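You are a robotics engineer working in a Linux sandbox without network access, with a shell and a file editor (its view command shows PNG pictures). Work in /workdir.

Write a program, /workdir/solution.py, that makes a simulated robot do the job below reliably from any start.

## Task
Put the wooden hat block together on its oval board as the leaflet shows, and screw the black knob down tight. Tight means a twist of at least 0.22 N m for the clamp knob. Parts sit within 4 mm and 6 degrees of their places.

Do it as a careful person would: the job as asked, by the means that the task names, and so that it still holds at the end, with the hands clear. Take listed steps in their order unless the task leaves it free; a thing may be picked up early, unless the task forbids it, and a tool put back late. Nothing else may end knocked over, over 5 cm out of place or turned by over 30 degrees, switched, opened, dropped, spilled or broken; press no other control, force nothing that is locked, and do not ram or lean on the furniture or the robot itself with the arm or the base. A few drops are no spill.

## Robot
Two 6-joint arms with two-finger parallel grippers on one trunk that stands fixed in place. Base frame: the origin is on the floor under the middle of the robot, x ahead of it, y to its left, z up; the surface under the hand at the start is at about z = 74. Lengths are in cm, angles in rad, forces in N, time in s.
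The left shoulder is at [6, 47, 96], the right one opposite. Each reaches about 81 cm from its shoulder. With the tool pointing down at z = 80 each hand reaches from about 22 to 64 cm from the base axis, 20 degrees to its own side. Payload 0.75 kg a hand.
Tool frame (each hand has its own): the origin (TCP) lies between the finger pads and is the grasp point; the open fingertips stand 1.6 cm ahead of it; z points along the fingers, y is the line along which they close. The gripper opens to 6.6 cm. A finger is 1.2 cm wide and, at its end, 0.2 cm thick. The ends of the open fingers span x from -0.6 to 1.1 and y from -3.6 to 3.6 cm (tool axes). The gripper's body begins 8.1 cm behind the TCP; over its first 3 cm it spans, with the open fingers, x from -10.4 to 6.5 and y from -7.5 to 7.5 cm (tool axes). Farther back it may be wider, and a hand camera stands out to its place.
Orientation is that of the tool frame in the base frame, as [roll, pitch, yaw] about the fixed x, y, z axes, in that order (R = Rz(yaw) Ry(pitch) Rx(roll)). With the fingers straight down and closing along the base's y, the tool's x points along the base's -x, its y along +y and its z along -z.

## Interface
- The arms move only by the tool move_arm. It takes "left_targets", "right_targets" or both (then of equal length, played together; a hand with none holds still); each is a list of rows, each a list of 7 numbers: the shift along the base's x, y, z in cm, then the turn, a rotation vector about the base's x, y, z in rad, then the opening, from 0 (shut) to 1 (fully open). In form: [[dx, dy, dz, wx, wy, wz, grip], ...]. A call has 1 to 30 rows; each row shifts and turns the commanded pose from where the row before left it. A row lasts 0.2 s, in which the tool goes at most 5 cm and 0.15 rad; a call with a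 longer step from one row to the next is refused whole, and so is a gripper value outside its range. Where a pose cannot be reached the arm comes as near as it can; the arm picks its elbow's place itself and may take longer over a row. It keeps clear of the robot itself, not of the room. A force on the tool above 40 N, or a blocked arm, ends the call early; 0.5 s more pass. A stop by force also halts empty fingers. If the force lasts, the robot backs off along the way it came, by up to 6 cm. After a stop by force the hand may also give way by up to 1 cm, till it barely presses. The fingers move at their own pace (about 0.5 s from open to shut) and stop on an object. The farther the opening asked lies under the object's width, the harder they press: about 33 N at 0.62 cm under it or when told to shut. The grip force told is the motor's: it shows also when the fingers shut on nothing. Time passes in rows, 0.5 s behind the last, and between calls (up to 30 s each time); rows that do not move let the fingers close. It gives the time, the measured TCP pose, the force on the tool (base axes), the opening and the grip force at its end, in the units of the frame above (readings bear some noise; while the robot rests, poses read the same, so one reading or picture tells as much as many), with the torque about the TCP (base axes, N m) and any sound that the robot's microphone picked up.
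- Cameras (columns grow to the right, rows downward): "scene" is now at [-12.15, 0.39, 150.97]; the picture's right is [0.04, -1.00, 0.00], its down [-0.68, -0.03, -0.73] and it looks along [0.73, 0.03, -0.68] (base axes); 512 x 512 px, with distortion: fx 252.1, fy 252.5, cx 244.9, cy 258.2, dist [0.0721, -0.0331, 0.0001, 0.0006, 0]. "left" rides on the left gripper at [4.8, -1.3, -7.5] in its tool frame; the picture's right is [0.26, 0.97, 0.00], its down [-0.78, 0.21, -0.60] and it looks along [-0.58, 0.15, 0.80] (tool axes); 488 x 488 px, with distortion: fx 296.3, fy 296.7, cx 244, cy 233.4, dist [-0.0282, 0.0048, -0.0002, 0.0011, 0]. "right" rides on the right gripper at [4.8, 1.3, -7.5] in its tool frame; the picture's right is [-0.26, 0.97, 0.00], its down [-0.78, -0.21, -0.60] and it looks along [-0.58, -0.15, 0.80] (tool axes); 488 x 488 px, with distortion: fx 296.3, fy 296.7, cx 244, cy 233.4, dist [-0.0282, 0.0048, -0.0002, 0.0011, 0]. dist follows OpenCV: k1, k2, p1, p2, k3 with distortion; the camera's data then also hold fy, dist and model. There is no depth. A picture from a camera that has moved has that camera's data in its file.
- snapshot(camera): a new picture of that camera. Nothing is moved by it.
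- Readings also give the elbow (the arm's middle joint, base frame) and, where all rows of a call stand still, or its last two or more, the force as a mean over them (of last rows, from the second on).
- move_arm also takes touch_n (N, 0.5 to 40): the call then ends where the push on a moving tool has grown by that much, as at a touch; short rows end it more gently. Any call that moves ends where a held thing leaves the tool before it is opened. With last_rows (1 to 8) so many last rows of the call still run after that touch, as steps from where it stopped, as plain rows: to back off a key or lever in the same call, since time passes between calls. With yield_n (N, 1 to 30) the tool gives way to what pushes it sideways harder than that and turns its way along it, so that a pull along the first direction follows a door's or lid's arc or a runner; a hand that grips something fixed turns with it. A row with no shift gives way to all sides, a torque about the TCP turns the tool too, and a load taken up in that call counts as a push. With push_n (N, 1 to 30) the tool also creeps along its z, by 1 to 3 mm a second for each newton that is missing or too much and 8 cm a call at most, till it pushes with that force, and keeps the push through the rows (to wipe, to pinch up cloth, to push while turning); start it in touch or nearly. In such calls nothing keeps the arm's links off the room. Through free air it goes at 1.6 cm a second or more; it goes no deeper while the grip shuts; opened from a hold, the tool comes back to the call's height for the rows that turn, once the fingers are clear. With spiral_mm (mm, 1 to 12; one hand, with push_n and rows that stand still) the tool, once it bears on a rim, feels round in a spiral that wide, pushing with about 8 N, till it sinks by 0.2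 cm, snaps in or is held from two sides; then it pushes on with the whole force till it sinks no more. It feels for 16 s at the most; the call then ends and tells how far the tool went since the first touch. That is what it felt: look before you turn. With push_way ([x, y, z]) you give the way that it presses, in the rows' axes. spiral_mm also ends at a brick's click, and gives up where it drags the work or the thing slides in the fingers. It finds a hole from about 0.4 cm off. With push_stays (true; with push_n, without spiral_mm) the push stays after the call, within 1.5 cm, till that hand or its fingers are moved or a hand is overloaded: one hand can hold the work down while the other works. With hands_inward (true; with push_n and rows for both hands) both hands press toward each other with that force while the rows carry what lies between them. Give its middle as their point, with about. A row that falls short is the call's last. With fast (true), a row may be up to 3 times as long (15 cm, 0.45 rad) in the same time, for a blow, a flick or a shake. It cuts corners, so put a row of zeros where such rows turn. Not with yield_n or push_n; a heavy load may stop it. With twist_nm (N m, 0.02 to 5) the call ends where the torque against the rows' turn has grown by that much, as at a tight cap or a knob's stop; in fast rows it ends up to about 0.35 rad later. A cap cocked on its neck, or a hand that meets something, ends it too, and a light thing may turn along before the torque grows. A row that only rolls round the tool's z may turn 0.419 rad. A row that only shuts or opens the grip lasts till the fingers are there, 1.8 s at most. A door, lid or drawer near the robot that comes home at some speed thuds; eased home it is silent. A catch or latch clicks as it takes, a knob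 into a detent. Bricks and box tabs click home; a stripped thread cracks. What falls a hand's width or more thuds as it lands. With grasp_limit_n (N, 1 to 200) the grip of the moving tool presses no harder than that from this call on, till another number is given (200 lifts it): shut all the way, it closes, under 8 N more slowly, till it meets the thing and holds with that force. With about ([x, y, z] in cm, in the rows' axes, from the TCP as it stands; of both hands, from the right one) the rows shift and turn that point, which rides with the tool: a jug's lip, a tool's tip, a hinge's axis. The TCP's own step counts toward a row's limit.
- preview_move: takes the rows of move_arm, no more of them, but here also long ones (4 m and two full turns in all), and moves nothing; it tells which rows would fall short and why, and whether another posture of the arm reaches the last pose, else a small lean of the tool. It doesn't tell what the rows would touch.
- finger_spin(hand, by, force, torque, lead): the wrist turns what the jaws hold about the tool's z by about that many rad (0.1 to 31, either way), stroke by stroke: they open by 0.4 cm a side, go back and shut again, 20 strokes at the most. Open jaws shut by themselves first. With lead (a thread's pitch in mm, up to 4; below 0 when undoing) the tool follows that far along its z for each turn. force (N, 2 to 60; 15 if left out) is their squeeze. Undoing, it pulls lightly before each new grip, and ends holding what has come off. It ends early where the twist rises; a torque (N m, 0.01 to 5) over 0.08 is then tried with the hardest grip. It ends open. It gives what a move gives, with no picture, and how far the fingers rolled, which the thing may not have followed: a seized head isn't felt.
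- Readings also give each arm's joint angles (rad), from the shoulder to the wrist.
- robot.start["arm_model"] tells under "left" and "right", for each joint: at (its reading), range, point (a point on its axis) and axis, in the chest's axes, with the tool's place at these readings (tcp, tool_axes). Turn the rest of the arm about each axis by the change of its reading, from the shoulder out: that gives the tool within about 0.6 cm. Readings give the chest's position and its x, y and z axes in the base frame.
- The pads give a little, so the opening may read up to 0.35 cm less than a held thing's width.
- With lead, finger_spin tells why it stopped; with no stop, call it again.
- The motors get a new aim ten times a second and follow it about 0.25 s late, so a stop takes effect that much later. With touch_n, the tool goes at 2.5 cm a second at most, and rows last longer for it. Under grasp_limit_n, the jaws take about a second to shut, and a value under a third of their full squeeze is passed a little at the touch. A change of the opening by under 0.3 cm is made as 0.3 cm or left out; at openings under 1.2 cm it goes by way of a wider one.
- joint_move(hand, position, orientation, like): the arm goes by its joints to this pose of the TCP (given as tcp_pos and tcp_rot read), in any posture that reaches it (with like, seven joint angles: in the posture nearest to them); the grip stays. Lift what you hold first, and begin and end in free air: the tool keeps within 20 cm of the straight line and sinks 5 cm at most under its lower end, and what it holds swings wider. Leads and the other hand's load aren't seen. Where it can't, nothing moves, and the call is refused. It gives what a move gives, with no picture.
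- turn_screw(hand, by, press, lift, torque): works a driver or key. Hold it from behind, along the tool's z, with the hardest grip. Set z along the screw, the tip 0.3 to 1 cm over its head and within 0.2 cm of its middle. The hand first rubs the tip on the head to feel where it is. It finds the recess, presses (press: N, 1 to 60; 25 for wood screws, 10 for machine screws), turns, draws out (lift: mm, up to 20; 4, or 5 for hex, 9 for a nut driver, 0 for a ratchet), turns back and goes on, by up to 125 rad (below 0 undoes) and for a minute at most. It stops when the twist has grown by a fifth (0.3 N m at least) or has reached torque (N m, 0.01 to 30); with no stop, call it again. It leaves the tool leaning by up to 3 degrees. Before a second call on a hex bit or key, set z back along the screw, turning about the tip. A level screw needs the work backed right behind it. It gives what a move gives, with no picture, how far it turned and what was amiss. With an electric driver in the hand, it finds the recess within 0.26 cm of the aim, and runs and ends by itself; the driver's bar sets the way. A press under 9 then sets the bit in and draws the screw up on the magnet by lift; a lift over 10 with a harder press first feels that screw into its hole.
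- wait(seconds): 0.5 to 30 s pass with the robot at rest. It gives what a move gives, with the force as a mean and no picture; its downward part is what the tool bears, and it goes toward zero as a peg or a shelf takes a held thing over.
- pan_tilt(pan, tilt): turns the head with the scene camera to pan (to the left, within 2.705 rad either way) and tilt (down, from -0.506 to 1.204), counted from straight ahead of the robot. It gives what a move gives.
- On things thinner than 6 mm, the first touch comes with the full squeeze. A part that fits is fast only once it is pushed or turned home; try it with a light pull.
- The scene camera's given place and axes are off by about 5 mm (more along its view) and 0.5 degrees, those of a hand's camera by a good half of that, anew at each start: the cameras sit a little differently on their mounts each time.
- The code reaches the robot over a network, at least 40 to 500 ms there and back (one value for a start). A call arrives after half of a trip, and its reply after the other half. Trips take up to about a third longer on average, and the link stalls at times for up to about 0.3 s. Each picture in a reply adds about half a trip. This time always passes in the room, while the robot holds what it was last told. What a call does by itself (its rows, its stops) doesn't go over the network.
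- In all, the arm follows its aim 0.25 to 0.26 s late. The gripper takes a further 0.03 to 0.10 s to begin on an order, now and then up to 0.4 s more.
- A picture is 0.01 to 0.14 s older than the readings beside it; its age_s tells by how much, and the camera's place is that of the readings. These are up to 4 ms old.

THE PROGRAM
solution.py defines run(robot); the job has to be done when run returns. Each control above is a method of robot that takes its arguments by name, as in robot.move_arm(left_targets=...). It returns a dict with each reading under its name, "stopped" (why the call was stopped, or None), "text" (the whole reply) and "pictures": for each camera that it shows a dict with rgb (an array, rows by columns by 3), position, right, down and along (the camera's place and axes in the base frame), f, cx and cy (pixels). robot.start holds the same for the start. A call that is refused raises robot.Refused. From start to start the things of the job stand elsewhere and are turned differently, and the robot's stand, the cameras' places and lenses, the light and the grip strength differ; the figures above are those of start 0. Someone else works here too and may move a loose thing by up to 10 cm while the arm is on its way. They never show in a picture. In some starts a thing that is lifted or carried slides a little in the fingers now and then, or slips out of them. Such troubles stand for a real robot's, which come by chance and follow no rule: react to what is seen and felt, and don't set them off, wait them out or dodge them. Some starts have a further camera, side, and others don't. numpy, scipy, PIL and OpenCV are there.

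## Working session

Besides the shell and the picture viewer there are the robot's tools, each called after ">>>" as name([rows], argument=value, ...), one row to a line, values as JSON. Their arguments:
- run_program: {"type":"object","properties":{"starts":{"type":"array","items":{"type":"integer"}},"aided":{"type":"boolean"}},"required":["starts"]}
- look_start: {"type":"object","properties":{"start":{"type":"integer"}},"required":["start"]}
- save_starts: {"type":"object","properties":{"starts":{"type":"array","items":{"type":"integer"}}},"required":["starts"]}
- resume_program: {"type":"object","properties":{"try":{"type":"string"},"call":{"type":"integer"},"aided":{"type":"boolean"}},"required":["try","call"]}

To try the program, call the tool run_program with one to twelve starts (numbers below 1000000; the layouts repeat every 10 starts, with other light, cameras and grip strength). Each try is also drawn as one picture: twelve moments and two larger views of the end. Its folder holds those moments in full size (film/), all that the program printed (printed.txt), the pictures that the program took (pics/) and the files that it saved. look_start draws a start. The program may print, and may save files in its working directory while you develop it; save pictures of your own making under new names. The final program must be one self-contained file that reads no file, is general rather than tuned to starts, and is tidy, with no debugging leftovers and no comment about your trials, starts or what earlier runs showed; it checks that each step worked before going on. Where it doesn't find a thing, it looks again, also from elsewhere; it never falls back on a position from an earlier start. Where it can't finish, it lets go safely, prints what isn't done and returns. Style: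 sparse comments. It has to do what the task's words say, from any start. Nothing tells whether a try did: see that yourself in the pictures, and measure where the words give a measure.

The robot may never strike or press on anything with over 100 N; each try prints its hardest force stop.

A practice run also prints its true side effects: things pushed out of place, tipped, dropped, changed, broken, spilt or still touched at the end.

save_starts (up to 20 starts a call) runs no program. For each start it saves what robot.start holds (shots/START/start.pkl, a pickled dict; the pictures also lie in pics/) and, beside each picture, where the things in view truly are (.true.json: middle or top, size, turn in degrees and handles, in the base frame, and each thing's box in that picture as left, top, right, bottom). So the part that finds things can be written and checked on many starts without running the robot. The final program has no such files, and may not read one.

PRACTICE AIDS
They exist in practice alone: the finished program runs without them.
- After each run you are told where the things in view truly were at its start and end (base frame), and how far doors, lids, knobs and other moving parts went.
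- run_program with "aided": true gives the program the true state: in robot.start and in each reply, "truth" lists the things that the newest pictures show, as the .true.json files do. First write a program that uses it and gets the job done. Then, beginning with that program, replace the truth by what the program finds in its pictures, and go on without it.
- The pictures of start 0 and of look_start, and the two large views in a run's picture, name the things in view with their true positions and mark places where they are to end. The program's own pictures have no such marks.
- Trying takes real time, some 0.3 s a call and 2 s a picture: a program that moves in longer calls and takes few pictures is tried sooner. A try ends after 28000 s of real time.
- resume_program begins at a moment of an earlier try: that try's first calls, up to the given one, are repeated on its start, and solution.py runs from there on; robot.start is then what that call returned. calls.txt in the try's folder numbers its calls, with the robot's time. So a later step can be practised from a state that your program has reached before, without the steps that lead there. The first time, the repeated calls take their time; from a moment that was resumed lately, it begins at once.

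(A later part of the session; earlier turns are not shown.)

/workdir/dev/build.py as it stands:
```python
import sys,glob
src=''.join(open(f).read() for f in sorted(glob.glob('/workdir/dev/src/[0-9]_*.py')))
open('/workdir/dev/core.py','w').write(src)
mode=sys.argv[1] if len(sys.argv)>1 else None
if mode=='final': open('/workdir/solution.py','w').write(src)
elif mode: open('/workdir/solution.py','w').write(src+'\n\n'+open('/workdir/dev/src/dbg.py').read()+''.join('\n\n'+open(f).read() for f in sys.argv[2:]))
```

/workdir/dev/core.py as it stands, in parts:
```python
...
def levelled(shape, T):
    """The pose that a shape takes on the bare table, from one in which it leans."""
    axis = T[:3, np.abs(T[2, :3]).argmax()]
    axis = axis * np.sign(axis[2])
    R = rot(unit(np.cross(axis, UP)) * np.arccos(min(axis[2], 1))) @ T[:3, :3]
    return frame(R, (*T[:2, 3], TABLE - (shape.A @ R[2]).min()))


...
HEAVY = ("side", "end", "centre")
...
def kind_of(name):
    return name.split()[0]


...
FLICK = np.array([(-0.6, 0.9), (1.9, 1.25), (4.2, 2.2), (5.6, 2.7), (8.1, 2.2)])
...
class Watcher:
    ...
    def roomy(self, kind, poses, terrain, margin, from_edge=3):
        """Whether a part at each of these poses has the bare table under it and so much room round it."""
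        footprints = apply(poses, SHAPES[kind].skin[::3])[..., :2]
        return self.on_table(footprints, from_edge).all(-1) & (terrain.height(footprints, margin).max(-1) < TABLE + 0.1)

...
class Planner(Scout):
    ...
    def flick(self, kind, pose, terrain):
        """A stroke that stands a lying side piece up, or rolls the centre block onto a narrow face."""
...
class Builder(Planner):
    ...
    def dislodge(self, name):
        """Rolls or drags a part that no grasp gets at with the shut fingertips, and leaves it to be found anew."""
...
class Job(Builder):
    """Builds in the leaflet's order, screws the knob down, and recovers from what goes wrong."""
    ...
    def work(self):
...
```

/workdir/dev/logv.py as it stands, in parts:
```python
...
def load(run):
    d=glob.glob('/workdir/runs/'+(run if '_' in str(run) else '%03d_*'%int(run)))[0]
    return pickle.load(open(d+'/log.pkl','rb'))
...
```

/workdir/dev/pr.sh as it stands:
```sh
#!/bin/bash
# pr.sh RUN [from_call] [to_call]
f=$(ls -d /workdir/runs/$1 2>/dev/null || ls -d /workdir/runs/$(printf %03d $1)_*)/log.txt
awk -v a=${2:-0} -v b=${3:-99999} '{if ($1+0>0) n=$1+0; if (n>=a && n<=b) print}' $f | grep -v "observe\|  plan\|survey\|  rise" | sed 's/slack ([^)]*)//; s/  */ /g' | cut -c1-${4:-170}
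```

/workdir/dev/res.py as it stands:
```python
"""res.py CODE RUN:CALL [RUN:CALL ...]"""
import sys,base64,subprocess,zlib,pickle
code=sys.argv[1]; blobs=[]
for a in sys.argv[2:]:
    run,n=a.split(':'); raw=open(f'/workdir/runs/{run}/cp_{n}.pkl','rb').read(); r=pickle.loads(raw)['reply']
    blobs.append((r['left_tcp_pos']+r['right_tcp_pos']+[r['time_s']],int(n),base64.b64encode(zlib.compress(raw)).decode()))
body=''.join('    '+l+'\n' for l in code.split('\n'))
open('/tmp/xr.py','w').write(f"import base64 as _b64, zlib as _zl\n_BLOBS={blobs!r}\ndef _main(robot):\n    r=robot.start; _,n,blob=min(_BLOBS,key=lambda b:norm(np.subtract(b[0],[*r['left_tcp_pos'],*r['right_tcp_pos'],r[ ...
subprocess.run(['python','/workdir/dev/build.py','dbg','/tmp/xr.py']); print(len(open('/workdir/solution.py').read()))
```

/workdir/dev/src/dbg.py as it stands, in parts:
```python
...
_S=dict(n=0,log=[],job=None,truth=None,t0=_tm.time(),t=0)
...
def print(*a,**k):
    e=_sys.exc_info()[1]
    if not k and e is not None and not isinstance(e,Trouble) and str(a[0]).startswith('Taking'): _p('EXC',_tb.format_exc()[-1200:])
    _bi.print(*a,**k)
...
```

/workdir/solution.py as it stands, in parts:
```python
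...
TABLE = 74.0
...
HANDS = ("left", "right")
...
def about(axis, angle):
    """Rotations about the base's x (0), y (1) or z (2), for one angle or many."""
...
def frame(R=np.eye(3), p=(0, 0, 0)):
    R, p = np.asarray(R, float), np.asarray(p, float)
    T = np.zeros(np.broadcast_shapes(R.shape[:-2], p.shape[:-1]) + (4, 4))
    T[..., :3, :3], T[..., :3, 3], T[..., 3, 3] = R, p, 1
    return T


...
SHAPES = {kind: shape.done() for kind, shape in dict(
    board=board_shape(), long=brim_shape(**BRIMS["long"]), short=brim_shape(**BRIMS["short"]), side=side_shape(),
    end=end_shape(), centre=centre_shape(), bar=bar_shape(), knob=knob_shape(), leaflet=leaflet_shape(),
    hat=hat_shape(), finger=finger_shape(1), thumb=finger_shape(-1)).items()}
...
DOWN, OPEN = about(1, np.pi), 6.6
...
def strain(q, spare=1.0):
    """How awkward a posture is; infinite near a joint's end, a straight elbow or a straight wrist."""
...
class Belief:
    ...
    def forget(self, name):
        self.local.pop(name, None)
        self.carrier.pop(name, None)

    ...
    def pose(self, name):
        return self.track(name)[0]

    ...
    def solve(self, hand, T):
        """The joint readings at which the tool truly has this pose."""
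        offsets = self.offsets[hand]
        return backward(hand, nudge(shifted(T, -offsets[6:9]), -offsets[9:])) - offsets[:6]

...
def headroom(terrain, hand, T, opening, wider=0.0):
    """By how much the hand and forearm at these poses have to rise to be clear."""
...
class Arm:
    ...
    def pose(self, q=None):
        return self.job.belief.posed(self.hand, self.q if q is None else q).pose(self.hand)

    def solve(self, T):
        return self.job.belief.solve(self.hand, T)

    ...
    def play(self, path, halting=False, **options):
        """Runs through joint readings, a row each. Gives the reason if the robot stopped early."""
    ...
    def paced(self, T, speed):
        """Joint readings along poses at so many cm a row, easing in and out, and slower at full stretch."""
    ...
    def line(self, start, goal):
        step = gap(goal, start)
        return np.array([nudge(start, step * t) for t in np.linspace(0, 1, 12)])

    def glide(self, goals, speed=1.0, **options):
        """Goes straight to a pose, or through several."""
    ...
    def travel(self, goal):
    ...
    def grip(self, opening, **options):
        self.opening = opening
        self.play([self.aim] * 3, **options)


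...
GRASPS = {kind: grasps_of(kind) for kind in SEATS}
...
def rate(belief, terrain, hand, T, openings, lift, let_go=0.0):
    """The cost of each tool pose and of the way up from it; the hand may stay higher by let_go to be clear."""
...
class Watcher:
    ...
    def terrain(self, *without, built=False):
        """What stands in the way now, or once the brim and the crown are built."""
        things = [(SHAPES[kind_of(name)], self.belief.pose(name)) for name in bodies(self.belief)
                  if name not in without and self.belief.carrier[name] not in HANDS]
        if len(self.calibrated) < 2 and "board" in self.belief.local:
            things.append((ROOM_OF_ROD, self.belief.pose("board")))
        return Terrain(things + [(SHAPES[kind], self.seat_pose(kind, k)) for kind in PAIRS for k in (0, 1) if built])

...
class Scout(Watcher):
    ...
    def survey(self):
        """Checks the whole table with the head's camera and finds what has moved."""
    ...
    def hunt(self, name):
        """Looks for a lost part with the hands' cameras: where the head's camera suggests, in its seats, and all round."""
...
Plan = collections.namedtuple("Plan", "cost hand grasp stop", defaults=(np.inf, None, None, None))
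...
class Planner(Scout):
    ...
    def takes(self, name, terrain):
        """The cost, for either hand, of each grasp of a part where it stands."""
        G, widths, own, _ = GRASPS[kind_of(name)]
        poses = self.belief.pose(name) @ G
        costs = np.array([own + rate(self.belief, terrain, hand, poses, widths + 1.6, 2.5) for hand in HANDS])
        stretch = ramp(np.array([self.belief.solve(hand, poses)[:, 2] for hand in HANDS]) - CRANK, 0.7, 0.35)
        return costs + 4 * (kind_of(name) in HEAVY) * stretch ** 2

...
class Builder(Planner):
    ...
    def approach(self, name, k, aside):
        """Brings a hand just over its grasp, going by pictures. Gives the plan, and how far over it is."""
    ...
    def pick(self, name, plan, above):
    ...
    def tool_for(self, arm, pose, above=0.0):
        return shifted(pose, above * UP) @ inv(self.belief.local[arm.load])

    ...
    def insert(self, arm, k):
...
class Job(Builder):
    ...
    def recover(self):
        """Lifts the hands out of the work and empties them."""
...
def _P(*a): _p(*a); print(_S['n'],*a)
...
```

```bash
cd /workdir/dev; cat > smoke2.py <<'E'
import sys,os,pickle,glob,tempfile
sys.path.insert(0,'/workdir/dev')
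import numpy as np, cv2
run,n=sys.argv[1].split(':'); L=pickle.load(open(f'/workdir/runs/{run}/log.pkl','rb')); i=int(n)-L.get('base',0)
def un(r):
    r=dict(r); r['pictures']={c:p if np.ndim(p['rgb'])==3 else {**p,'rgb':cv2.imdecode(p['rgb'],1)} for c,p in (r.get('pictures') or {}).items()}; return r
st=un([e[2] for e in L['log'][:i+1] if isinstance(e[2],dict) and 'left_tcp_pos' in e[2]][-1])
src=open('/workdir/solution.py').read(); os.chdir(tempfile.mkdtemp())
class R:
    class Refused(Exception): pass
    start=st; n=0
    def __getattr__(s,name):
        def f(**k):
            R.n+=1
            if R.n>int(sys.argv[2]): raise KeyboardInterrupt('smoke end')
            return un(L['log'][i+R.n][2])
        return f
g={'__name__':'nowhere'}
exec(compile(src,'solution','exec'),g)
try: g['run'](R())
except KeyboardInterrupt as e: print('ok',e)
print(open('log.txt').read()[:1800])
E
python smoke2.py 036_start26:242 2 2>&1 | cut -c1-200 | tail -32
```

```text
244 DISLODGE end 2 core [66.1  6.  76.9] tilt 93 yaw -32 drag
245 END t 587 real 2 cpu 3
ok smoke end
 242    0.0 NO CHECKPOINT Can't get local object '_main.<locals>.advance'
 242    0.0 CHECKPOINT () real 0
 244  587.0   observe scene board:0.95/120 long2:1.00/16 long1:0.90/103 short1:0.95/52 short2:0.84/57 side1:0.99/43 side2:0.89/57 
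 244  587.0 survey leaflet(82.1 12.0 74.0 -88) hat(80.6 54.0 74.0 0) board(44.3 7.7 74.2 89) end1(41.8 52.0 74.0 91) centre1(46.6 -37.3 74.0 55) bar1(49.3 40.6 74.0 77) knob1(51.4 27.5 74.0 -1) end2(6
 244  587.0 DISLODGE end 2 core [66.1  6.  76.9] tilt 93 yaw -32 drag
 245  587.0 END t 587 real 2 cpu 3
```

```bash
cd /workdir/dev; cat > /tmp/code2.py <<'E'
targets=[n for n in job.dropped if kind_of(n) in HEAVY]
adv=Job.advance
def advance(job):
    if all(n in job.seated for n in targets) or _S['n']-_S['base']>260: return True
    return adv(job)
Job.advance=advance
job.work()
E
python res.py "$(cat /tmp/code2.py)" 031_start0:287 031_start16:323 031_start17:350 031_start3:595 036_start26:242; python smoke2.py 036_start26:242 2 2>&1 | cut -c1-100 | tail -4
```

```text
2282786
 244  587.0 survey leaflet(82.1 12.0 74.0 -88) hat(80.6 54.0 74.0 0) board(44.3 7.7 74.2 89) end1(41
 244  587.0 DISLODGE end 2 core [66.1  6.  76.9] tilt 93 yaw -32 drag
 245  587.0 END t 587 real 2 cpu 3
```

>>> resume_program(try="036_start26", call=242, aided=true)

```text
start 26: the program ran to its end; ended at 1016 s after 95 calls; force stops 0; side effects: none; picture: runs/054_start26/film.png
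truly, at the start (base frame, cm): block board middle [44.5, 7.6, 80.8], turned -91.0 degrees; long brim piece middle [29.4, 41.7, 75.1], turned -87.0 degrees; long brim piece middle [31.1, -24.5, 75.1], turned -98.0 degrees; short brim piece middle [39.3, 32.7, 75.1], turned -177.0 degrees; short brim piece middle [50.1, -18.7, 75.1], turned 47.0 degrees; crown side piece middle [59.4, 46.2, 78.6], turned -98.0 degrees; crown side piece middle [67.8, -24.9, 78.6], turned -104.0 degrees; crown end piece middle [41.8, 51.7, 78.2], turned 93.0 degrees; crown end piece middle [63.7, 10.8, 78.2], turned -123.0 degrees; centre block middle [46.8, -37.2, 78.2], turned 55.0 degrees; dark crease bar middle [49.3, 40.4, 75.0], turned -104.0 degrees; clamp knob middle [51.7, 27.4, 75.0], turned -144.0 degrees
truly, at the end (base frame, cm): block board middle [44.5, 7.6, 80.8], turned -91.0 degrees; long brim piece middle [53.3, 7.4, 76.9], turned 89.0 degrees; long brim piece middle [35.7, 7.7, 76.9], turned -92.0 degrees; short brim piece middle [44.7, 18.2, 76.9], turned 89.0 degrees; short brim piece middle [44.2, -3.1, 76.9], turned -91.0 degrees; crown side piece middle [49.7, 7.5, 80.4], turned 90.0 degrees; crown side piece middle [39.3, 7.5, 80.4], turned -91.0 degrees; crown end piece middle [41.8, 51.7, 78.2], turned 93.0 degrees; crown end piece middle [66.9, 5.9, 76.6], turned -29.0 degrees; centre block middle [46.8, -37.2, 78.2], turned 55.0 degrees; dark crease bar middle [49.3, 40.4, 75.0], turned -104.0 degrees; clamp knob middle [40.9, 31.0, 75.0], turned 158.0 degrees
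244 DISLODGE end 2 core [66.1  6.  76.9] tilt 93 yaw -32 drag
253 DISLODGED T[41.8, 51.7, 78.2] tilt 0 yaw 93.0 T[67.6, 5.2, 76.6] tilt 93 yaw -171.0
255 HUNT end 2
277 DISLODGE end 2 core [67.5  5.4 76.9] tilt 92 yaw -174 drag
286 DISLODGED T[41.8, 51.7, 78.2] tilt 0 yaw 93.0 T[66.9, 5.9, 76.6] tilt 93 yaw -29.0
288 HUNT end 2
292 DISLODGE end 2 core [66.8  6.1 76.9] tilt 93 yaw -30 drag
Taking it up afresh: the crown end piece is out of reach.
293 HUNT end 2
301 DISLODGE end 2 core [66.8  6.  76.9] tilt 93 yaw -28 drag
Taking it up afresh: the crown end piece is out of reach.
302 HUNT end 2
310 DISLODGE end 2 core [66.8  6.1 76.9] tilt 93 yaw -29 drag
Taking it up afresh: the crown end piece is out of reach.
311 HUNT end 2
319 DISLODGE end 2 core [66.8  6.  76.9] tilt 93 yaw -27 drag
Taking it up afresh: the crown end piece is out of reach.
320 HUNT end 2
328 DISLODGE end 2 core [66.9  6.1 76.9] tilt 93 yaw -30 drag
Taking it up afresh: the crown end piece is out of reach.
329 HUNT end 2
337 DISLODGE end 2 core [66.9  6.1 76.9] tilt 93 yaw -29 drag
Taking it up afresh: the crown end piece is out of reach.
Not done: a crown end piece is not in its place; a crown end piece is not in its place; a centre block is not in its place; a crease bar is not in its place; a clamp knob is not in its place; the knob is not known to be tight.
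337 END t 1015 real 571 cpu 254
```

>>> resume_program(try="031_start17", call=350, aided=true)

```text
start 17: the program ran to its end; ended at 1332 s after 170 calls; force stops 0; side effects: none; picture: runs/055_start17/film.png
truly, at the start (base frame, cm): block board middle [48.0, -3.2, 80.8], turned 177.0 degrees; long brim piece middle [29.9, 35.5, 75.1], turned -89.0 degrees; long brim piece middle [31.6, -31.3, 75.1], turned -90.0 degrees; short brim piece middle [39.5, 25.2, 75.1], turned -179.0 degrees; short brim piece middle [56.4, -48.9, 75.1], turned -163.0 degrees; crown side piece middle [59.0, 32.4, 78.6], turned -92.0 degrees; crown side piece middle [68.3, -31.0, 78.6], turned 177.0 degrees; crown end piece middle [53.8, 16.7, 78.2], turned -124.0 degrees; crown end piece middle [42.9, -23.3, 78.2], turned 93.0 degrees; centre block middle [44.4, -40.9, 78.2], turned -130.0 degrees; dark crease bar middle [48.6, 28.5, 75.0], turned -89.0 degrees; clamp knob middle [48.7, 47.4, 75.0], turned 45.0 degrees; leaflet middle [76.2, 4.0, 87.3], turned -91.0 degrees
truly, at the end (base frame, cm): block board middle [47.9, -3.4, 80.8], turned 176.0 degrees; long brim piece middle [48.5, 5.3, 76.9], turned 176.0 degrees; long brim piece middle [47.1, -12.1, 76.9], turned -4.0 degrees; short brim piece middle [58.5, -4.1, 76.9], turned -4.0 degrees; short brim piece middle [37.2, -2.7, 76.9], turned 176.0 degrees; crown side piece middle [32.0, 13.4, 78.6], turned 90.0 degrees; crown side piece middle [61.2, -23.4, 78.6], turned 177.0 degrees; crown end piece middle [53.8, 16.7, 78.2], turned -124.0 degrees; crown end piece middle [42.9, -23.3, 78.2], turned 93.0 degrees; centre block middle [44.4, -40.9, 78.2], turned -130.0 degrees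; dark crease bar middle [49.6, 26.3, 75.0], turned -99.0 degrees; clamp knob middle [48.7, 47.4, 75.0], turned 45.0 degrees
352 DISLODGE side 1 core [ 54.5 -23.1  76.5] tilt 90 yaw 177 drag
361 DISLODGED T[32.0, 13.4, 78.6] tilt 0 yaw 90.0 T[56.6, -28.4, 76.6] tilt 90 yaw 174.0
363 HUNT side 1
367 DISLODGE side 1 core [ 56.8 -28.4  76.4] tilt 90 yaw 174 drag
375 DISLODGED T[32.0, 13.4, 78.6] tilt 0 yaw 90.0 T[57.0, -31.9, 76.6] tilt 90 yaw 172.0
377 HUNT side 1
381 DISLODGE side 1 core [ 57.4 -31.9  76.5] tilt 89 yaw 171 flick
389 DISLODGED T[32.0, 13.4, 78.6] tilt 0 yaw 90.0 T[58.1, -30.0, 76.6] tilt 90 yaw 173.0
391 HUNT side 1
395 DISLODGE side 1 core [ 58.3 -30.   76.5] tilt 90 yaw 173 drag
406 DISLODGED T[32.0, 13.4, 78.6] tilt 0 yaw 90.0 T[62.4, -29.6, 76.6] tilt 90 yaw 177.0
409 HUNT side 1
413 DISLODGE side 1 core [ 62.7 -29.6  76.4] tilt 89 yaw 177 flick
423 DISLODGED T[32.0, 13.4, 78.6] tilt 0 yaw 90.0 T[63.3, -27.1, 76.6] tilt 90 yaw 176.0
425 HUNT side 1
429 DISLODGE side 1 core [ 63.5 -27.1  76.5] tilt 90 yaw 176 drag
438 DISLODGED T[32.0, 13.4, 78.6] tilt 0 yaw 90.0 T[59.8, -30.4, 76.6] tilt 90 yaw 175.0
440 HUNT side 1
444 DISLODGE side 1 core [ 60.  -30.4  76.5] tilt 90 yaw 175 flick
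455 DISLODGED T[32.0, 13.4, 78.6] tilt 0 yaw 90.0 T[60.5, -28.6, 76.6] tilt 90 yaw 174.0
457 HUNT side 1
461 DISLODGE side 1 core [ 60.7 -28.6  76.5] tilt 90 yaw 174 drag
470 DISLODGED T[32.0, 13.4, 78.6] tilt 0 yaw 90.0 T[60.8, -32.0, 76.6] tilt 90 yaw 172.0
472 HUNT side 1
476 DISLODGE side 1 core [ 61.1 -31.9  76.5] tilt 90 yaw 172 flick
487 DISLODGED T[32.0, 13.4, 78.6] tilt 0 yaw 90.0 T[62.8, -27.2, 76.6] tilt 90 yaw 173.0
490 HUNT side 1
494 DISLODGE side 1 core [ 63.  -27.1  76.4] tilt 90 yaw 173 drag
503 DISLODGED T[32.0, 13.4, 78.6] tilt 0 yaw 90.0 T[59.4, -30.6, 76.6] tilt 90 yaw 172.0
505 HUNT side 1
509 DISLODGE side 1 core [ 59.7 -30.5  76.6] tilt 90 yaw 172 flick
519 DISLODGED T[32.0, 13.4, 78.6] tilt 0 yaw 90.0 T[61.2, -23.4, 78.6] tilt 0 yaw 177.0
Not done: a crown side piece is not in its place; a crown side piece is not in its place; a crown end piece is not in its place; a crown end piece is not in its place; a centre block is not in its place; a crease bar is not in its place; a clamp knob is not in its place; the knob is not known to be tight.
520 END t 1332 real 417 cpu 57
```

```bash
cd /workdir/dev; ./pr.sh 055_start17 381 389 170 | grep -v CHECKP; ./pr.sh 055_start17 413 423 170| grep -v CHECKP;  ./pr.sh 055_start17 509 519 170| grep -v CHECKP; grep -h "INSET\|ROCK" /workdir/runs/05[01]_*/log.txt | cut -c1-150
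```

```text
 381 946.4 DISLODGE side 1 core [ 57.4 -31.9 76.5] tilt 89 yaw 171 flick
 383 952.3 inspect side 1 (57.7 -27.4 76.7 172)
 384 954.7 grip 0.00 -> 0.00 25.3
 385 958.2 settle 1 (0.18 0.04 0.25 | 0.4 -0.4 0.0) lag [ 3. -13. -18. -2. 2. 7.]
 386 960.5 glide (0.41 0.15 1.16 | 0.4 -1.2 0.4) F [-1.9, -0.4, 11.9]
 388 964.2 glide (-0.18 -0.04 -0.10 | 0.2 0.4 -0.1) F [-11.6, -7.7, 1.2]
 389 967.2 glide (-0.29 -0.07 -0.69 | -0.1 0.7 0.0) F [2.0, 1.0, -3.4]
 389 967.2 DISLODGED T[32.0, 13.4, 78.6] tilt 0 yaw 90.0 T[58.1, -30.0, 76.6] tilt 90 yaw 173.0
 413 1035.5 DISLODGE side 1 core [ 62.7 -29.6 76.4] tilt 89 yaw 177 flick
 415 1041.5 inspect side 1 (62.6 -25.1 76.7 177)
 416 1044.0 grip 0.00 -> 0.00 26.0
 418 1050.9 settle 2 (-0.01 0.06 0.08 | 0.2 -0.2 0.0) lag [ 5. -11. -23. -3. 13. 6.]
 419 1053.2 glide (0.27 0.18 1.08 | 0.1 -1.1 0.4) F [-4.9, -1.6, 11.8]
 421 1056.9 glide (-0.29 -0.09 -0.24 | -0.2 0.4 -0.2) F [-11.6, -8.9, 2.1]
 422 1060.5 glide (-0.48 -0.07 -0.80 | -0.3 0.8 0.1) F [1.3, 1.2, -4.5]
 423 1062.0 glide (-0.12 0.16 0.43 | 0.2 -0.0 0.1) F [-3.1, -1.9, -4.0]
 423 1062.0 DISLODGED T[32.0, 13.4, 78.6] tilt 0 yaw 90.0 T[63.3, -27.1, 76.6] tilt 90 yaw 176.0
 509 1302.3 DISLODGE side 1 core [ 59.7 -30.5 76.6] tilt 90 yaw 172 flick
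 511 1308.2 inspect side 1 (60.0 -26.1 76.7 172)
 512 1310.7 grip 0.00 -> 0.00 23.6
 514 1317.6 settle 2 (0.07 -0.02 0.04 | -0.0 0.2 -0.0) lag [ 3. -1. -38. 3. 20. -5.]
 515 1319.9 glide (0.29 0.10 1.06 | -0.2 -0.8 0.4) F [-6.9, -3.3, 13.8]
 517 1323.6 glide (-0.38 -0.19 -0.30 | -0.0 0.6 -0.1) F [-9.4, -8.5, 2.0]
 518 1326.3 glide (-0.52 -0.14 -0.74 | -0.3 1.0 0.2) F [1.7, 0.0, -3.6]
 519 1327.7 glide (-0.32 0.02 -0.13 | -0.1 0.6 0.2) F [1.4, 1.0, -2.9]
 519 1327.7 DISLODGED T[32.0, 13.4, 78.6] tilt 0 yaw 90.0 T[61.2, -23.4, 78.6] tilt 0 yaw 177.0
 197  406.4 INSET [ 0.19 -2.57  0.95] {'side 2': (np.float64(1.0), np.float64(55.0))}
 199  408.5 ROCK back 0.21 down 0.04 [-0.1, 1.1, -1.2] T[57.0, 46.8, 78.6] tilt 0 yaw 2.0 T[42.2, -23.2, 76.6] tilt 90 yaw 21.0
 201  411.5 ROCKED [ 0. -1.  0.] 0.8 ((1.0, 1.1), (1.9, 1.5), (2.6, 3.5)) 0.6 0 T[57.0, 46.8, 78.6] tilt 0 yaw 2.0 T[42.2, -23.2, 76.6] tilt 90 yaw 21
 211  429.9 INSET [ 0.17 -2.54  0.83] {'side 2': (np.float64(1.0), np.float64(52.0))}
 213  432.3 ROCK back 3.62 down 3.49 [1.2, 1.1, 2.8] T[57.0, 46.8, 78.6] tilt 0 yaw 2.0 T[42.1, -22.4, 76.6] tilt 90 yaw 24.0
 216  436.8 ROCKED [ 0. -1.  0.] 0.8 ((1.5, 1.1), (2.6, 1.7), (3.6, 3.6)) 0.8 0 T[57.0, 46.8, 78.6] tilt 0 yaw 2.0 T[42.1, -22.4, 76.6] tilt 90 yaw 24
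 225  458.2 INSET [-0.07 -2.56  0.6 ] {'side 2': (np.float64(0.9584109551021286), np.float64(73.0))}
 227  460.7 ROCK back 0.82 down -0.08 [2.8, 1.4, -0.9] T[57.0, 46.8, 78.6] tilt 0 yaw 2.0 T[43.9, -23.2, 76.6] tilt 90 yaw 25.0
 229  463.6 ROCKED [ 0. -1.  0.] 0.5 ((1.0, 1.1), (1.9, 1.5), (2.6, 3.5)) 0.6 0 T[57.0, 46.8, 78.6] tilt 0 yaw 2.0 T[43.9, -23.2, 76.6] tilt 90 yaw 25
 240  488.6 INSET [-0.19 -2.47  0.64] {'side 2': (np.float64(0.9755983536663254), np.float64(79.0))}
 242  491.3 ROCK back 0.69 down 0.05 [-2.5, -1.0, 2.0] T[57.0, 46.8, 78.6] tilt 0 yaw 2.0 T[45.5, -23.9, 76.6] tilt 90 yaw 25.0
 244  494.5 ROCKED [ 0. -1.  0.] 0.5 ((1.0, 1.1), (1.9, 1.5), (2.6, 3.5)) 0.6 2.5 T[57.0, 46.8, 78.6] tilt 0 yaw 2.0 T[45.5, -23.9, 76.6] tilt 90 yaw 
 254  512.9 INSET [ 0.23 -2.69  0.69] {'side 2': (np.float64(1.0), np.float64(66.19999999999999))}
 256  514.3 ROCK back 5.79 down 2.86 [-5.8, -2.0, 2.9] T[57.0, 46.8, 78.6] tilt 0 yaw 2.0 T[49.1, -30.0, 78.6] tilt 0 yaw 26.0
 259  519.0 ROCKED [ 0. -1.  0.] 0.7 ((1.5, 1.2), (3.0, 1.9), (5.5, 2.8)) 2.5 0 T[57.0, 46.8, 78.6] tilt 0 yaw 2.0 T[49.1, -30.0, 78.6] tilt 0 yaw 26.
 298  601.3 INSET [-0.44  2.56  0.76] {'side 2': (np.float64(1.0), np.float64(33.0))}
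 300  603.9 ROCK back 2.77 down 3.24 [1.1, 0.5, 2.6] T[57.0, 46.8, 78.6] tilt 0 yaw 2.0 T[42.2, -25.7, 78.6] tilt 0 yaw -150.0
 303  608.4 ROCKED [0. 1. 0.] 0.8 ((1.0, 1.1), (1.9, 1.5), (2.6, 3.5)) 0.6 0 T[57.0, 46.8, 78.6] tilt 0 yaw 2.0 T[42.2, -25.7, 78.6] tilt 0 yaw -150.0
 336  683.6 INSET [ 0.28 -2.67  0.68] {'side 2': (np.float64(1.0), np.float64(68.19999999999999))}
 338  686.1 ROCK back 2.80 down 3.31 [1.4, -0.1, 3.4] T[57.0, 46.8, 78.6] tilt 0 yaw 2.0 T[39.6, -22.8, 76.6] tilt 90 yaw 29.0
 341  690.7 ROCKED [ 0. -1.  0.] 0.8 ((1.0, 1.1), (1.9, 1.5), (2.6, 3.5)) 0.6 0 T[57.0, 46.8, 78.6] tilt 0 yaw 2.0 T[39.6, -22.8, 76.6] tilt 90 yaw 29
 350  712.2 INSET [ 0.02 -2.03  0.37] {'side 2': (np.float64(1.0), np.float64(62.8))}
 352  714.6 ROCK back 3.69 down 3.52 [-4.6, -1.0, 2.1] T[57.0, 46.8, 78.6] tilt 0 yaw 2.0 T[39.6, -22.6, 76.6] tilt 90 yaw 29.0
 355  719.1 ROCKED [ 0. -1.  0.] 0.8 ((1.5, 1.1), (2.6, 1.7), (3.6, 3.6)) 0.8 0 T[57.0, 46.8, 78.6] tilt 0 yaw 2.0 T[39.6, -22.6, 76.6] tilt 90 yaw 29
 364  740.6 INSET [ 0.27 -2.55  0.46] {'side 2': (np.float64(0.9786066500366197), np.float64(81.0))}
 366  743.0 ROCK back 2.74 down 3.32 [0.3, 1.0, 2.7] T[57.0, 46.8, 78.6] tilt 0 yaw 2.0 T[40.1, -23.1, 76.6] tilt 90 yaw 24.0
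 369  747.5 ROCKED [ 0. -1.  0.] 0.5 ((1.0, 1.1), (1.9, 1.5), (2.6, 3.5)) 0.6 0 T[57.0, 46.8, 78.6] tilt 0 yaw 2.0 T[40.1, -23.1, 76.6] tilt 90 yaw 24
 380  776.3 INSET [-0.19 -2.46  0.53] {'side 2': (np.float64(0.9693408476400255), np.float64(82.0))}
 382  778.4 ROCK back 0.39 down 0.06 [-3.0, -1.0, 0.3] T[57.0, 46.8, 78.6] tilt 0 yaw 2.0 T[41.5, -23.5, 76.6] tilt 90 yaw 24.0
 384  781.3 ROCKED [ 0. -1.  0.] 0.5 ((1.0, 1.1), (1.9, 1.5), (2.6, 3.5)) 0.6 2.5 T[57.0, 46.8, 78.6] tilt 0 yaw 2.0 T[41.5, -23.5, 76.6] tilt 90 yaw 
 394  799.7 INSET [ 0.2  -2.61  0.85] {'side 2': (np.float64(1.0), np.float64(56.0))}
 396  801.2 ROCK back 5.96 down 2.88 [-3.1, -1.6, 2.5] T[57.0, 46.8, 78.6] tilt 0 yaw 2.0 T[45.1, -29.7, 78.6] tilt 0 yaw 24.0
 399  805.9 ROCKED [ 0. -1.  0.] 0.7 ((1.5, 1.2), (3.0, 1.9), (5.5, 2.8)) 2.5 0 T[57.0, 46.8, 78.6] tilt 0 yaw 2.0 T[45.1, -29.7, 78.6] tilt 0 yaw 24.
 183  378.2 INSET [-0.22  2.72  0.59] {'side 2': (np.float64(1.0), np.float64(35.0))}
 185  379.5 ROCK back 5.79 down 2.77 [2.2, 0.4, 1.8] T[57.0, 46.8, 78.6] tilt 0 yaw 2.0 T[42.9, -23.6, 78.6] tilt 0 yaw -156.0
 188  384.1 ROCKED [0. 1. 0.] 0.7 ((1.5, 1.2), (3.0, 1.9), (5.5, 2.8)) 2.5 0 T[57.0, 46.8, 78.6] tilt 0 yaw 2.0 T[42.9, -23.6, 78.6] tilt 0 yaw -156.0
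 221  468.0 INSET [ 0.03 -2.64  0.79] {'side 2': (np.float64(1.0), np.float64(56.0))}
 223  469.4 ROCK back 5.53 down 2.77 [-6.2, -2.3, 0.3] T[57.0, 46.8, 78.6] tilt 0 yaw 2.0 T[40.2, -20.0, 77.0] tilt 86 yaw 48.0
 226  473.9 ROCKED [ 0. -1.  0.] 0.7 ((1.5, 1.2), (3.0, 1.9), (5.5, 2.8)) 2.5 0 T[57.0, 46.8, 78.6] tilt 0 yaw 2.0 T[40.7, -20.3, 76.6] tilt 90 yaw 48
 235  491.6 INSET [ 0.04 -2.65  0.68] {'side 2': (np.float64(1.0), np.float64(51.0))}
 237  492.9 ROCK back 5.52 down 2.76 [-8.2, -3.5, 0.8] T[57.0, 46.8, 78.6] tilt 0 yaw 2.0 T[46.3, -24.4, 78.9] tilt 9 yaw 48.0
 240  497.5 ROCKED [ 0. -1.  0.] 0.7 ((1.5, 1.2), (3.0, 1.9), (5.5, 2.8)) 2.5 0 T[57.0, 46.8, 78.6] tilt 0 yaw 2.0 T[46.7, -24.8, 78.6] tilt 0 yaw 48.
 271  571.6 INSET [-0.1   2.71  0.65] {'side 2': (np.float64(1.0), np.float64(35.0))}
 273  572.9 ROCK back 5.86 down 2.85 [-6.7, -4.0, -0.3] T[57.0, 46.8, 78.6] tilt 0 yaw 2.0 T[44.4, -24.6, 78.6] tilt 0 yaw -139.0
 276  577.5 ROCKED [0. 1. 0.] 0.7 ((1.5, 1.2), (3.0, 1.9), (5.5, 2.8)) 2.5 0 T[57.0, 46.8, 78.6] tilt 0 yaw 2.0 T[44.4, -24.6, 78.6] tilt 0 yaw -139.0
 309  652.4 INSET [-0.64  2.43  0.02] {'centre 1': (np.float64(0.986689386602668), np.float64(133.20000000000002))}
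 311  653.7 ROCK back 5.17 down 2.88 [-6.6, -2.2, 1.7] T[44.2, -41.6, 77.8] tilt 90 yaw 156.0
 314  658.1 ROCKED [0. 1. 0.] 0.7 ((1.5, 1.2), (3.0, 1.9), (5.5, 2.8)) 2.5 0 T[44.2, -41.6, 77.8] tilt 90 yaw 156.0
```

```bash
cd /workdir/dev; cat > /tmp/code3.py <<'E'
global FLICK
rng=np.random.default_rng(3)
def find(name):
    job.dropped.add(name); job.survey(); job.hunt(name)
def lay(name,sign):
    G,w,own,sq=GRASPS[kind_of(name)]; t=job.terrain(name); shape=SHAPES[kind_of(name)]; takes=job.takes(name,t)
    for _ in range(3000):
        xy,yaw=rng.uniform((30,-50),(66,55)),rng.uniform(-np.pi,np.pi)
        R=about(2,yaw)@about(0,sign*1.12); stop=frame(R,(*xy,TABLE+.3-(shape.A@R[2]).min())); up=frame(about(2,yaw),(*xy,TABLE+3)); flat=levelled(shape,stop)
        if not (job.roomy('side',flat,t,2,5) and job.roomy('side',up,t,2,5) and job.flick('side',flat,t)): continue
        c=takes+np.array([rate(job.belief,t,h,up@G,OPEN,3)+strain(job.belief.solve(h,stop@G))+strain(job.belief.solve(h,stop@G@frame(p=(0,0,-5))))+np.where(headroom(t,h,stop@G,OPEN)<.5,0,np.inf) for h in HANDS])
        if np.isfinite(c.min()): break
    else: raise KeyboardInterrupt('no lay')
    def plan(*a):
        c=job.takes(name,t)+np.array([rate(job.belief,t,h,up@G,OPEN,3)+strain(job.belief.solve(h,stop@G))+strain(job.belief.solve(h,stop@G@frame(p=(0,0,-5)))) for h in HANDS]); s,i=np.unravel_index(c.argmin(),c.shape); return Plan(c[s,i],HANDS[s],i,stop)
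    job.plan=plan
    try: p,above=job.approach(name,0,False); arm=job.pick(name,p,above)
    finally: del job.plan
    arm.travel(job.tool_for(arm,up)); arm.glide([job.tool_for(arm,stop,1.5),job.tool_for(arm,stop)],1.0)
    home=job.tool_for(arm,up,9); arm.load=None; job.belief.forget(name); arm.grip(OPEN); away=arm.pose()@frame(p=(0,0,-5)); arm.glide(away,.7); arm.play(arm.paced(arm.line(away,home),1.5)); job.last_seen[name]=xy
    _P('LAID',xy.round(),np.degrees(yaw).round(),arm.hand)
V=dict(O=FLICK,A=[(-.6,1.8),(1.9,2.1),(4.2,2.9),(5.8,3.2),(8.1,2.2)],B=[(-.6,1.8),(3.4,2.4),(6.2,3.3),(8.1,2.2)],C=[(-.6,.9),(3.6,1.8),(6.2,2.8),(8.1,2.2)])
name='side 1'; job.survey(); n=0; t0=_tm.time()
while n<15 and _tm.time()-t0<1900:
    try:
        if name not in job.belief.local: find(name)
        T=job.belief.pose(name)
        if T[2,2]>.9: job.dropped.discard(name); lay(name,-1); continue
        if job.flick('side',T,job.terrain(name)):
            v='ABC'[n%3]; FLICK=np.array(V[v]); n+=1; _P('VARIANT',v,T[2,:3].round(1))
        job.dislodge(name)
    except Trouble as t:
        _P('TR',t); job.recover(); job.survey()
E
python res.py "$(cat /tmp/code3.py)" 031_start17:350; sed -i 's/^def _main(robot):$/def _main(robot):\n    global FLICK/; s/^    global FLICK$//' /workdir/solution.py; grep -n "global FLICK" /workdir/solution.py; python smoke2.py 031_start17:350 2 2>&1 | cut -c1-100 | tail -4
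```

```text
530560
2386:    global FLICK
 352  869.6 survey leaflet(76.1 4.5 74.0 -92) hat(79.1 43.5 74.0 0) board(47.7 -3.5 74.2 -4) end1(43
 352  869.6 DISLODGE side 1 core [ 54.5 -23.1  76.5] tilt 90 yaw 177 drag
 353  869.6 END t 870 real 1 cpu 2
```

>>> resume_program(try="031_start17", call=350, aided=true)

```text
start 17: the program ran to its end; ended at 2265 s after 522 calls; force stops 0; side effects: none; picture: runs/056_start17/film.png
truly, at the start (base frame, cm): block board middle [48.0, -3.2, 80.8], turned 177.0 degrees; long brim piece middle [29.9, 35.5, 75.1], turned -89.0 degrees; long brim piece middle [31.6, -31.3, 75.1], turned -90.0 degrees; short brim piece middle [39.5, 25.2, 75.1], turned -179.0 degrees; short brim piece middle [56.4, -48.9, 75.1], turned -163.0 degrees; crown side piece middle [59.0, 32.4, 78.6], turned -92.0 degrees; crown side piece middle [68.3, -31.0, 78.6], turned 177.0 degrees; crown end piece middle [53.8, 16.7, 78.2], turned -124.0 degrees; crown end piece middle [42.9, -23.3, 78.2], turned 93.0 degrees; centre block middle [44.4, -40.9, 78.2], turned -130.0 degrees; dark crease bar middle [48.6, 28.5, 75.0], turned -89.0 degrees; clamp knob middle [48.7, 47.4, 75.0], turned 45.0 degrees; leaflet middle [76.2, 4.0, 87.3], turned -91.0 degrees
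truly, at the end (base frame, cm): block board middle [47.9, -3.4, 80.8], turned 176.0 degrees; long brim piece middle [48.5, 5.3, 76.9], turned 176.0 degrees; long brim piece middle [47.1, -12.1, 76.9], turned -4.0 degrees; short brim piece middle [58.5, -4.1, 76.9], turned -4.0 degrees; short brim piece middle [37.2, -2.7, 76.9], turned 176.0 degrees; crown side piece middle [32.0, 13.4, 78.6], turned 90.0 degrees; crown side piece middle [62.5, -39.9, 76.6], turned 30.0 degrees; crown end piece middle [53.8, 16.7, 78.2], turned -124.0 degrees; crown end piece middle [42.9, -23.3, 78.2], turned 93.0 degrees; centre block middle [44.4, -40.9, 78.2], turned -130.0 degrees; dark crease bar middle [49.6, 26.3, 75.0], turned -99.0 degrees; clamp knob middle [48.7, 47.4, 75.0], turned 45.0 degrees
.0 right
604 HUNT side 1
606 VARIANT B [ 0. -1. -0.]
606 DISLODGE side 1 core [ 62.8 -41.2  76.6] tilt 90 yaw 22 flick
618 DISLODGED T[32.0, 13.4, 78.6] tilt 0 yaw 90.0 T[64.3, -42.0, 76.6] tilt 90 yaw 22.0
621 HUNT side 1
623 VARIANT C [ 0. -1.  0.]
623 DISLODGE side 1 core [ 65.  -42.5  76.6] tilt 90 yaw 23 flick
633 DISLODGED T[32.0, 13.4, 78.6] tilt 0 yaw 90.0 T[66.7, -45.3, 76.6] tilt 90 yaw 25.0
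636 HUNT side 1
638 DISLODGE side 1 core [ 67.4 -45.6  76.7] tilt 90 yaw 25 drag
648 DISLODGED T[32.0, 13.4, 78.6] tilt 0 yaw 90.0 T[65.1, -40.7, 76.6] tilt 90 yaw 3.0
650 HUNT side 1
652 VARIANT A [ 0. -1. -0.]
652 DISLODGE side 1 core [ 65.5 -40.7  76.6] tilt 90 yaw 3 flick
662 DISLODGED T[32.0, 13.4, 78.6] tilt 0 yaw 90.0 T[66.4, -48.2, 78.6] tilt 0 yaw 4.0
664 HUNT side 1
684 LAID [ 61. -35.] 6.0 right
686 HUNT side 1
688 VARIANT B [ 0. -1. -0.]
688 DISLODGE side 1 core [ 60.5 -30.1  76.6] tilt 90 yaw 9 flick
698 DISLODGED T[32.0, 13.4, 78.6] tilt 0 yaw 90.0 T[61.8, -37.8, 78.6] tilt 0 yaw 10.0
700 HUNT side 1
722 LAID [ 64. -41.] 37.0 right
724 HUNT side 1
726 DISLODGE side 1 core [ 62.5 -38.7  76.5] tilt 89 yaw 39 flick
735 DISLODGED T[32.0, 13.4, 78.6] tilt 0 yaw 90.0 T[59.3, -38.1, 76.6] tilt 90 yaw 32.0
737 HUNT side 1
739 VARIANT C [ 0. -1. -0.]
739 DISLODGE side 1 core [ 60.1 -38.5  76.6] tilt 90 yaw 33 flick
748 DISLODGED T[32.0, 13.4, 78.6] tilt 0 yaw 90.0 T[63.1, -41.8, 76.6] tilt 90 yaw 34.0
751 HUNT side 1
753 DISLODGE side 1 core [ 64.  -42.3  76.5] tilt 90 yaw 35 drag
761 DISLODGED T[32.0, 13.4, 78.6] tilt 0 yaw 90.0 T[60.8, -41.9, 76.6] tilt 90 yaw 35.0
764 HUNT side 1
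766 VARIANT A [ 0. -1. -0.]
766 DISLODGE side 1 core [ 61.7 -42.3  76.6] tilt 90 yaw 35 flick
778 DISLODGED T[32.0, 13.4, 78.6] tilt 0 yaw 90.0 T[62.4, -41.6, 76.6] tilt 90 yaw 31.0
781 HUNT side 1
783 VARIANT B [ 0. -1.  0.]
783 DISLODGE side 1 core [ 63.3 -42.   76.5] tilt 90 yaw 32 flick
795 DISLODGED T[32.0, 13.4, 78.6] tilt 0 yaw 90.0 T[67.8, -47.8, 78.6] tilt 0 yaw 29.0
798 HUNT side 1
816 TR the crown side piece left the fingers
821 HUNT side 1
844 LAID [ 65. -41.] 33.0 right
846 HUNT side 1
848 DISLODGE side 1 core [ 64.1 -38.5  76.5] tilt 90 yaw 35 drag
858 DISLODGED T[32.0, 13.4, 78.6] tilt 0 yaw 90.0 T[60.6, -38.1, 76.6] tilt 90 yaw 29.0
860 HUNT side 1
862 VARIANT C [ 0. -1.  0.]
862 DISLODGE side 1 core [ 61.5 -38.5  76.6] tilt 90 yaw 30 flick
872 DISLODGED T[32.0, 13.4, 78.6] tilt 0 yaw 90.0 T[62.5, -39.9, 76.6] tilt 90 yaw 30.0
872 END t 2265 real 1256 cpu 127
```

```bash
cd /workdir/dev; cat > /tmp/fl.py <<'E'
import sys,re
import numpy as np
L=open('/workdir/runs/%s/log.txt'%sys.argv[1]).read().split('\n'); v='?'; prev=None
for i,l in enumerate(L):
    if 'SPOT side 1 True' in l: prev=re.findall(r'T\[([^\]]*)\] tilt (\S+) yaw (\S+)',l)
    if 'VARIANT' in l: v=l.split()[3]
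    if 'DISLODGE ' in l and 'flick' in l:
        seg=[]
        for m in L[i+1:]:
            seg.append(m)
            if 'DISLODGED' in m or 'TROUBLE' in m: break
        if 'DISLODGED' not in seg[-1]: continue
        aft=re.findall(r'T\[([^\]]*)\] tilt (\S+) yaw (\S+)',seg[-1]); f=lambda ts:[(np.array(eval(t[0])),float(t[1]),float(t[2])) for t in ts if abs(eval(t[0])[1]-float(sys.argv[2]))>1]
        if not f(prev) or not f(aft): continue
        a,b=f(prev)[0],f(aft)[0]; back=np.array([np.sin(np.radians(a[2])),-np.cos(np.radians(a[2]))])
        g=[m for m in seg if 'glide' in m][0]; ins=[m for m in seg if 'INSET' in m]
        print(l.split()[0],v,'OK ' if b[1]<20 else 'no ',a[0][:2],'yaw',a[2],'back %.1f'%((b[0]-a[0])[:2]@back),g[g.index('('):],ins[0][ins[0].index('INSET'):][:30] if ins else '')
E
python /tmp/fl.py 056_start17 13.4
```

```text
377 A OK  [ 56.7 -31.9] yaw 171.0 back 9.3 (0.49 -0.01 1.88 | 0.1 -1.4 0.4) F [-5.8, -2.6, 22.0] 
417 B no  [ 59.9 -36.6] yaw 168.0 back 5.8 (0.58 0.06 1.96 | 0.0 -1.6 0.2) F [-12.1, -3.9, 22.4] 
448 C OK  [ 59.1 -31.4] yaw 169.0 back 7.9 (0.29 0.13 1.10 | -0.2 -0.9 0.5) F [-1.6, -0.8, 12.1] 
490 A no  [ 59.8 -39.8] yaw 29.0 back 4.2 (0.67 0.03 1.93 | 0.4 -1.7 -0.6) F [-7.2, -1.3, 20.1] 
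519 B no  [ 62.9 -39.6] yaw 29.0 back -1.0 (-0.20 -0.14 -0.41 | -0.1 0.5 0.1) F [1.2, -2.0, 3.0] 
536 C no  [ 62.6 -38.6] yaw 27.0 back 2.7 (0.26 0.20 1.10 | 0.5 -0.6 -0.1) F [-3.9, -0.2, 11.7] 
565 A OK  [ 61.9 -40.7] yaw 27.0 back 6.6 (0.64 -0.05 1.95 | 0.4 -1.9 -0.3) F [-14.2, -0.8, 23.5] 
606 B no  [ 62.1 -40.8] yaw 22.0 back 1.9 (0.57 0.09 1.95 | 0.5 -1.7 -0.3) F [-7.7, -1.2, 20.4] 
623 C no  [ 64.3 -42. ] yaw 22.0 back 4.0 (0.28 -0.10 1.11 | -0.1 -0.9 -0.2) F [-4.0, -0.5, 10.9] 
652 A OK  [ 65.1 -40.7] yaw 3.0 back 7.6 (0.54 0.13 1.89 | 0.5 -1.7 0.0) F [-6.8, -0.4, 19.0] 
688 B OK  [ 60.1 -30. ] yaw 9.0 back 8.0 (0.47 0.15 1.91 | 0.8 -1.2 -0.1) F [-0.9, -1.2, 21.3] 
726 B no  [ 61.6 -38.2] yaw 39.0 back -1.5 (0.21 0.07 0.88 | -0.0 -0.8 -0.1) F [-10.4, -1.9, 9.5] 
739 C no  [ 59.3 -38.1] yaw 32.0 back 5.2 (0.30 0.01 1.09 | -0.1 -0.5 -0.0) F [-5.4, -1.3, 10.9] 
766 A no  [ 60.8 -41.9] yaw 35.0 back 0.7 (0.43 -0.09 1.93 | 0.3 -1.5 -0.4) F [-10.1, -0.8, 22.1] 
783 B OK  [ 62.4 -41.6] yaw 31.0 back 8.1 (0.49 0.03 1.94 | 0.8 -1.7 -0.3) F [-12.2, -0.1, 23.4] 
862 C no  [ 60.6 -38.1] yaw 29.0 back 2.5 (0.23 -0.01 1.08 | 0.2 -0.8 -0.0) F [-12.0, -0.7, 14.3] 
```

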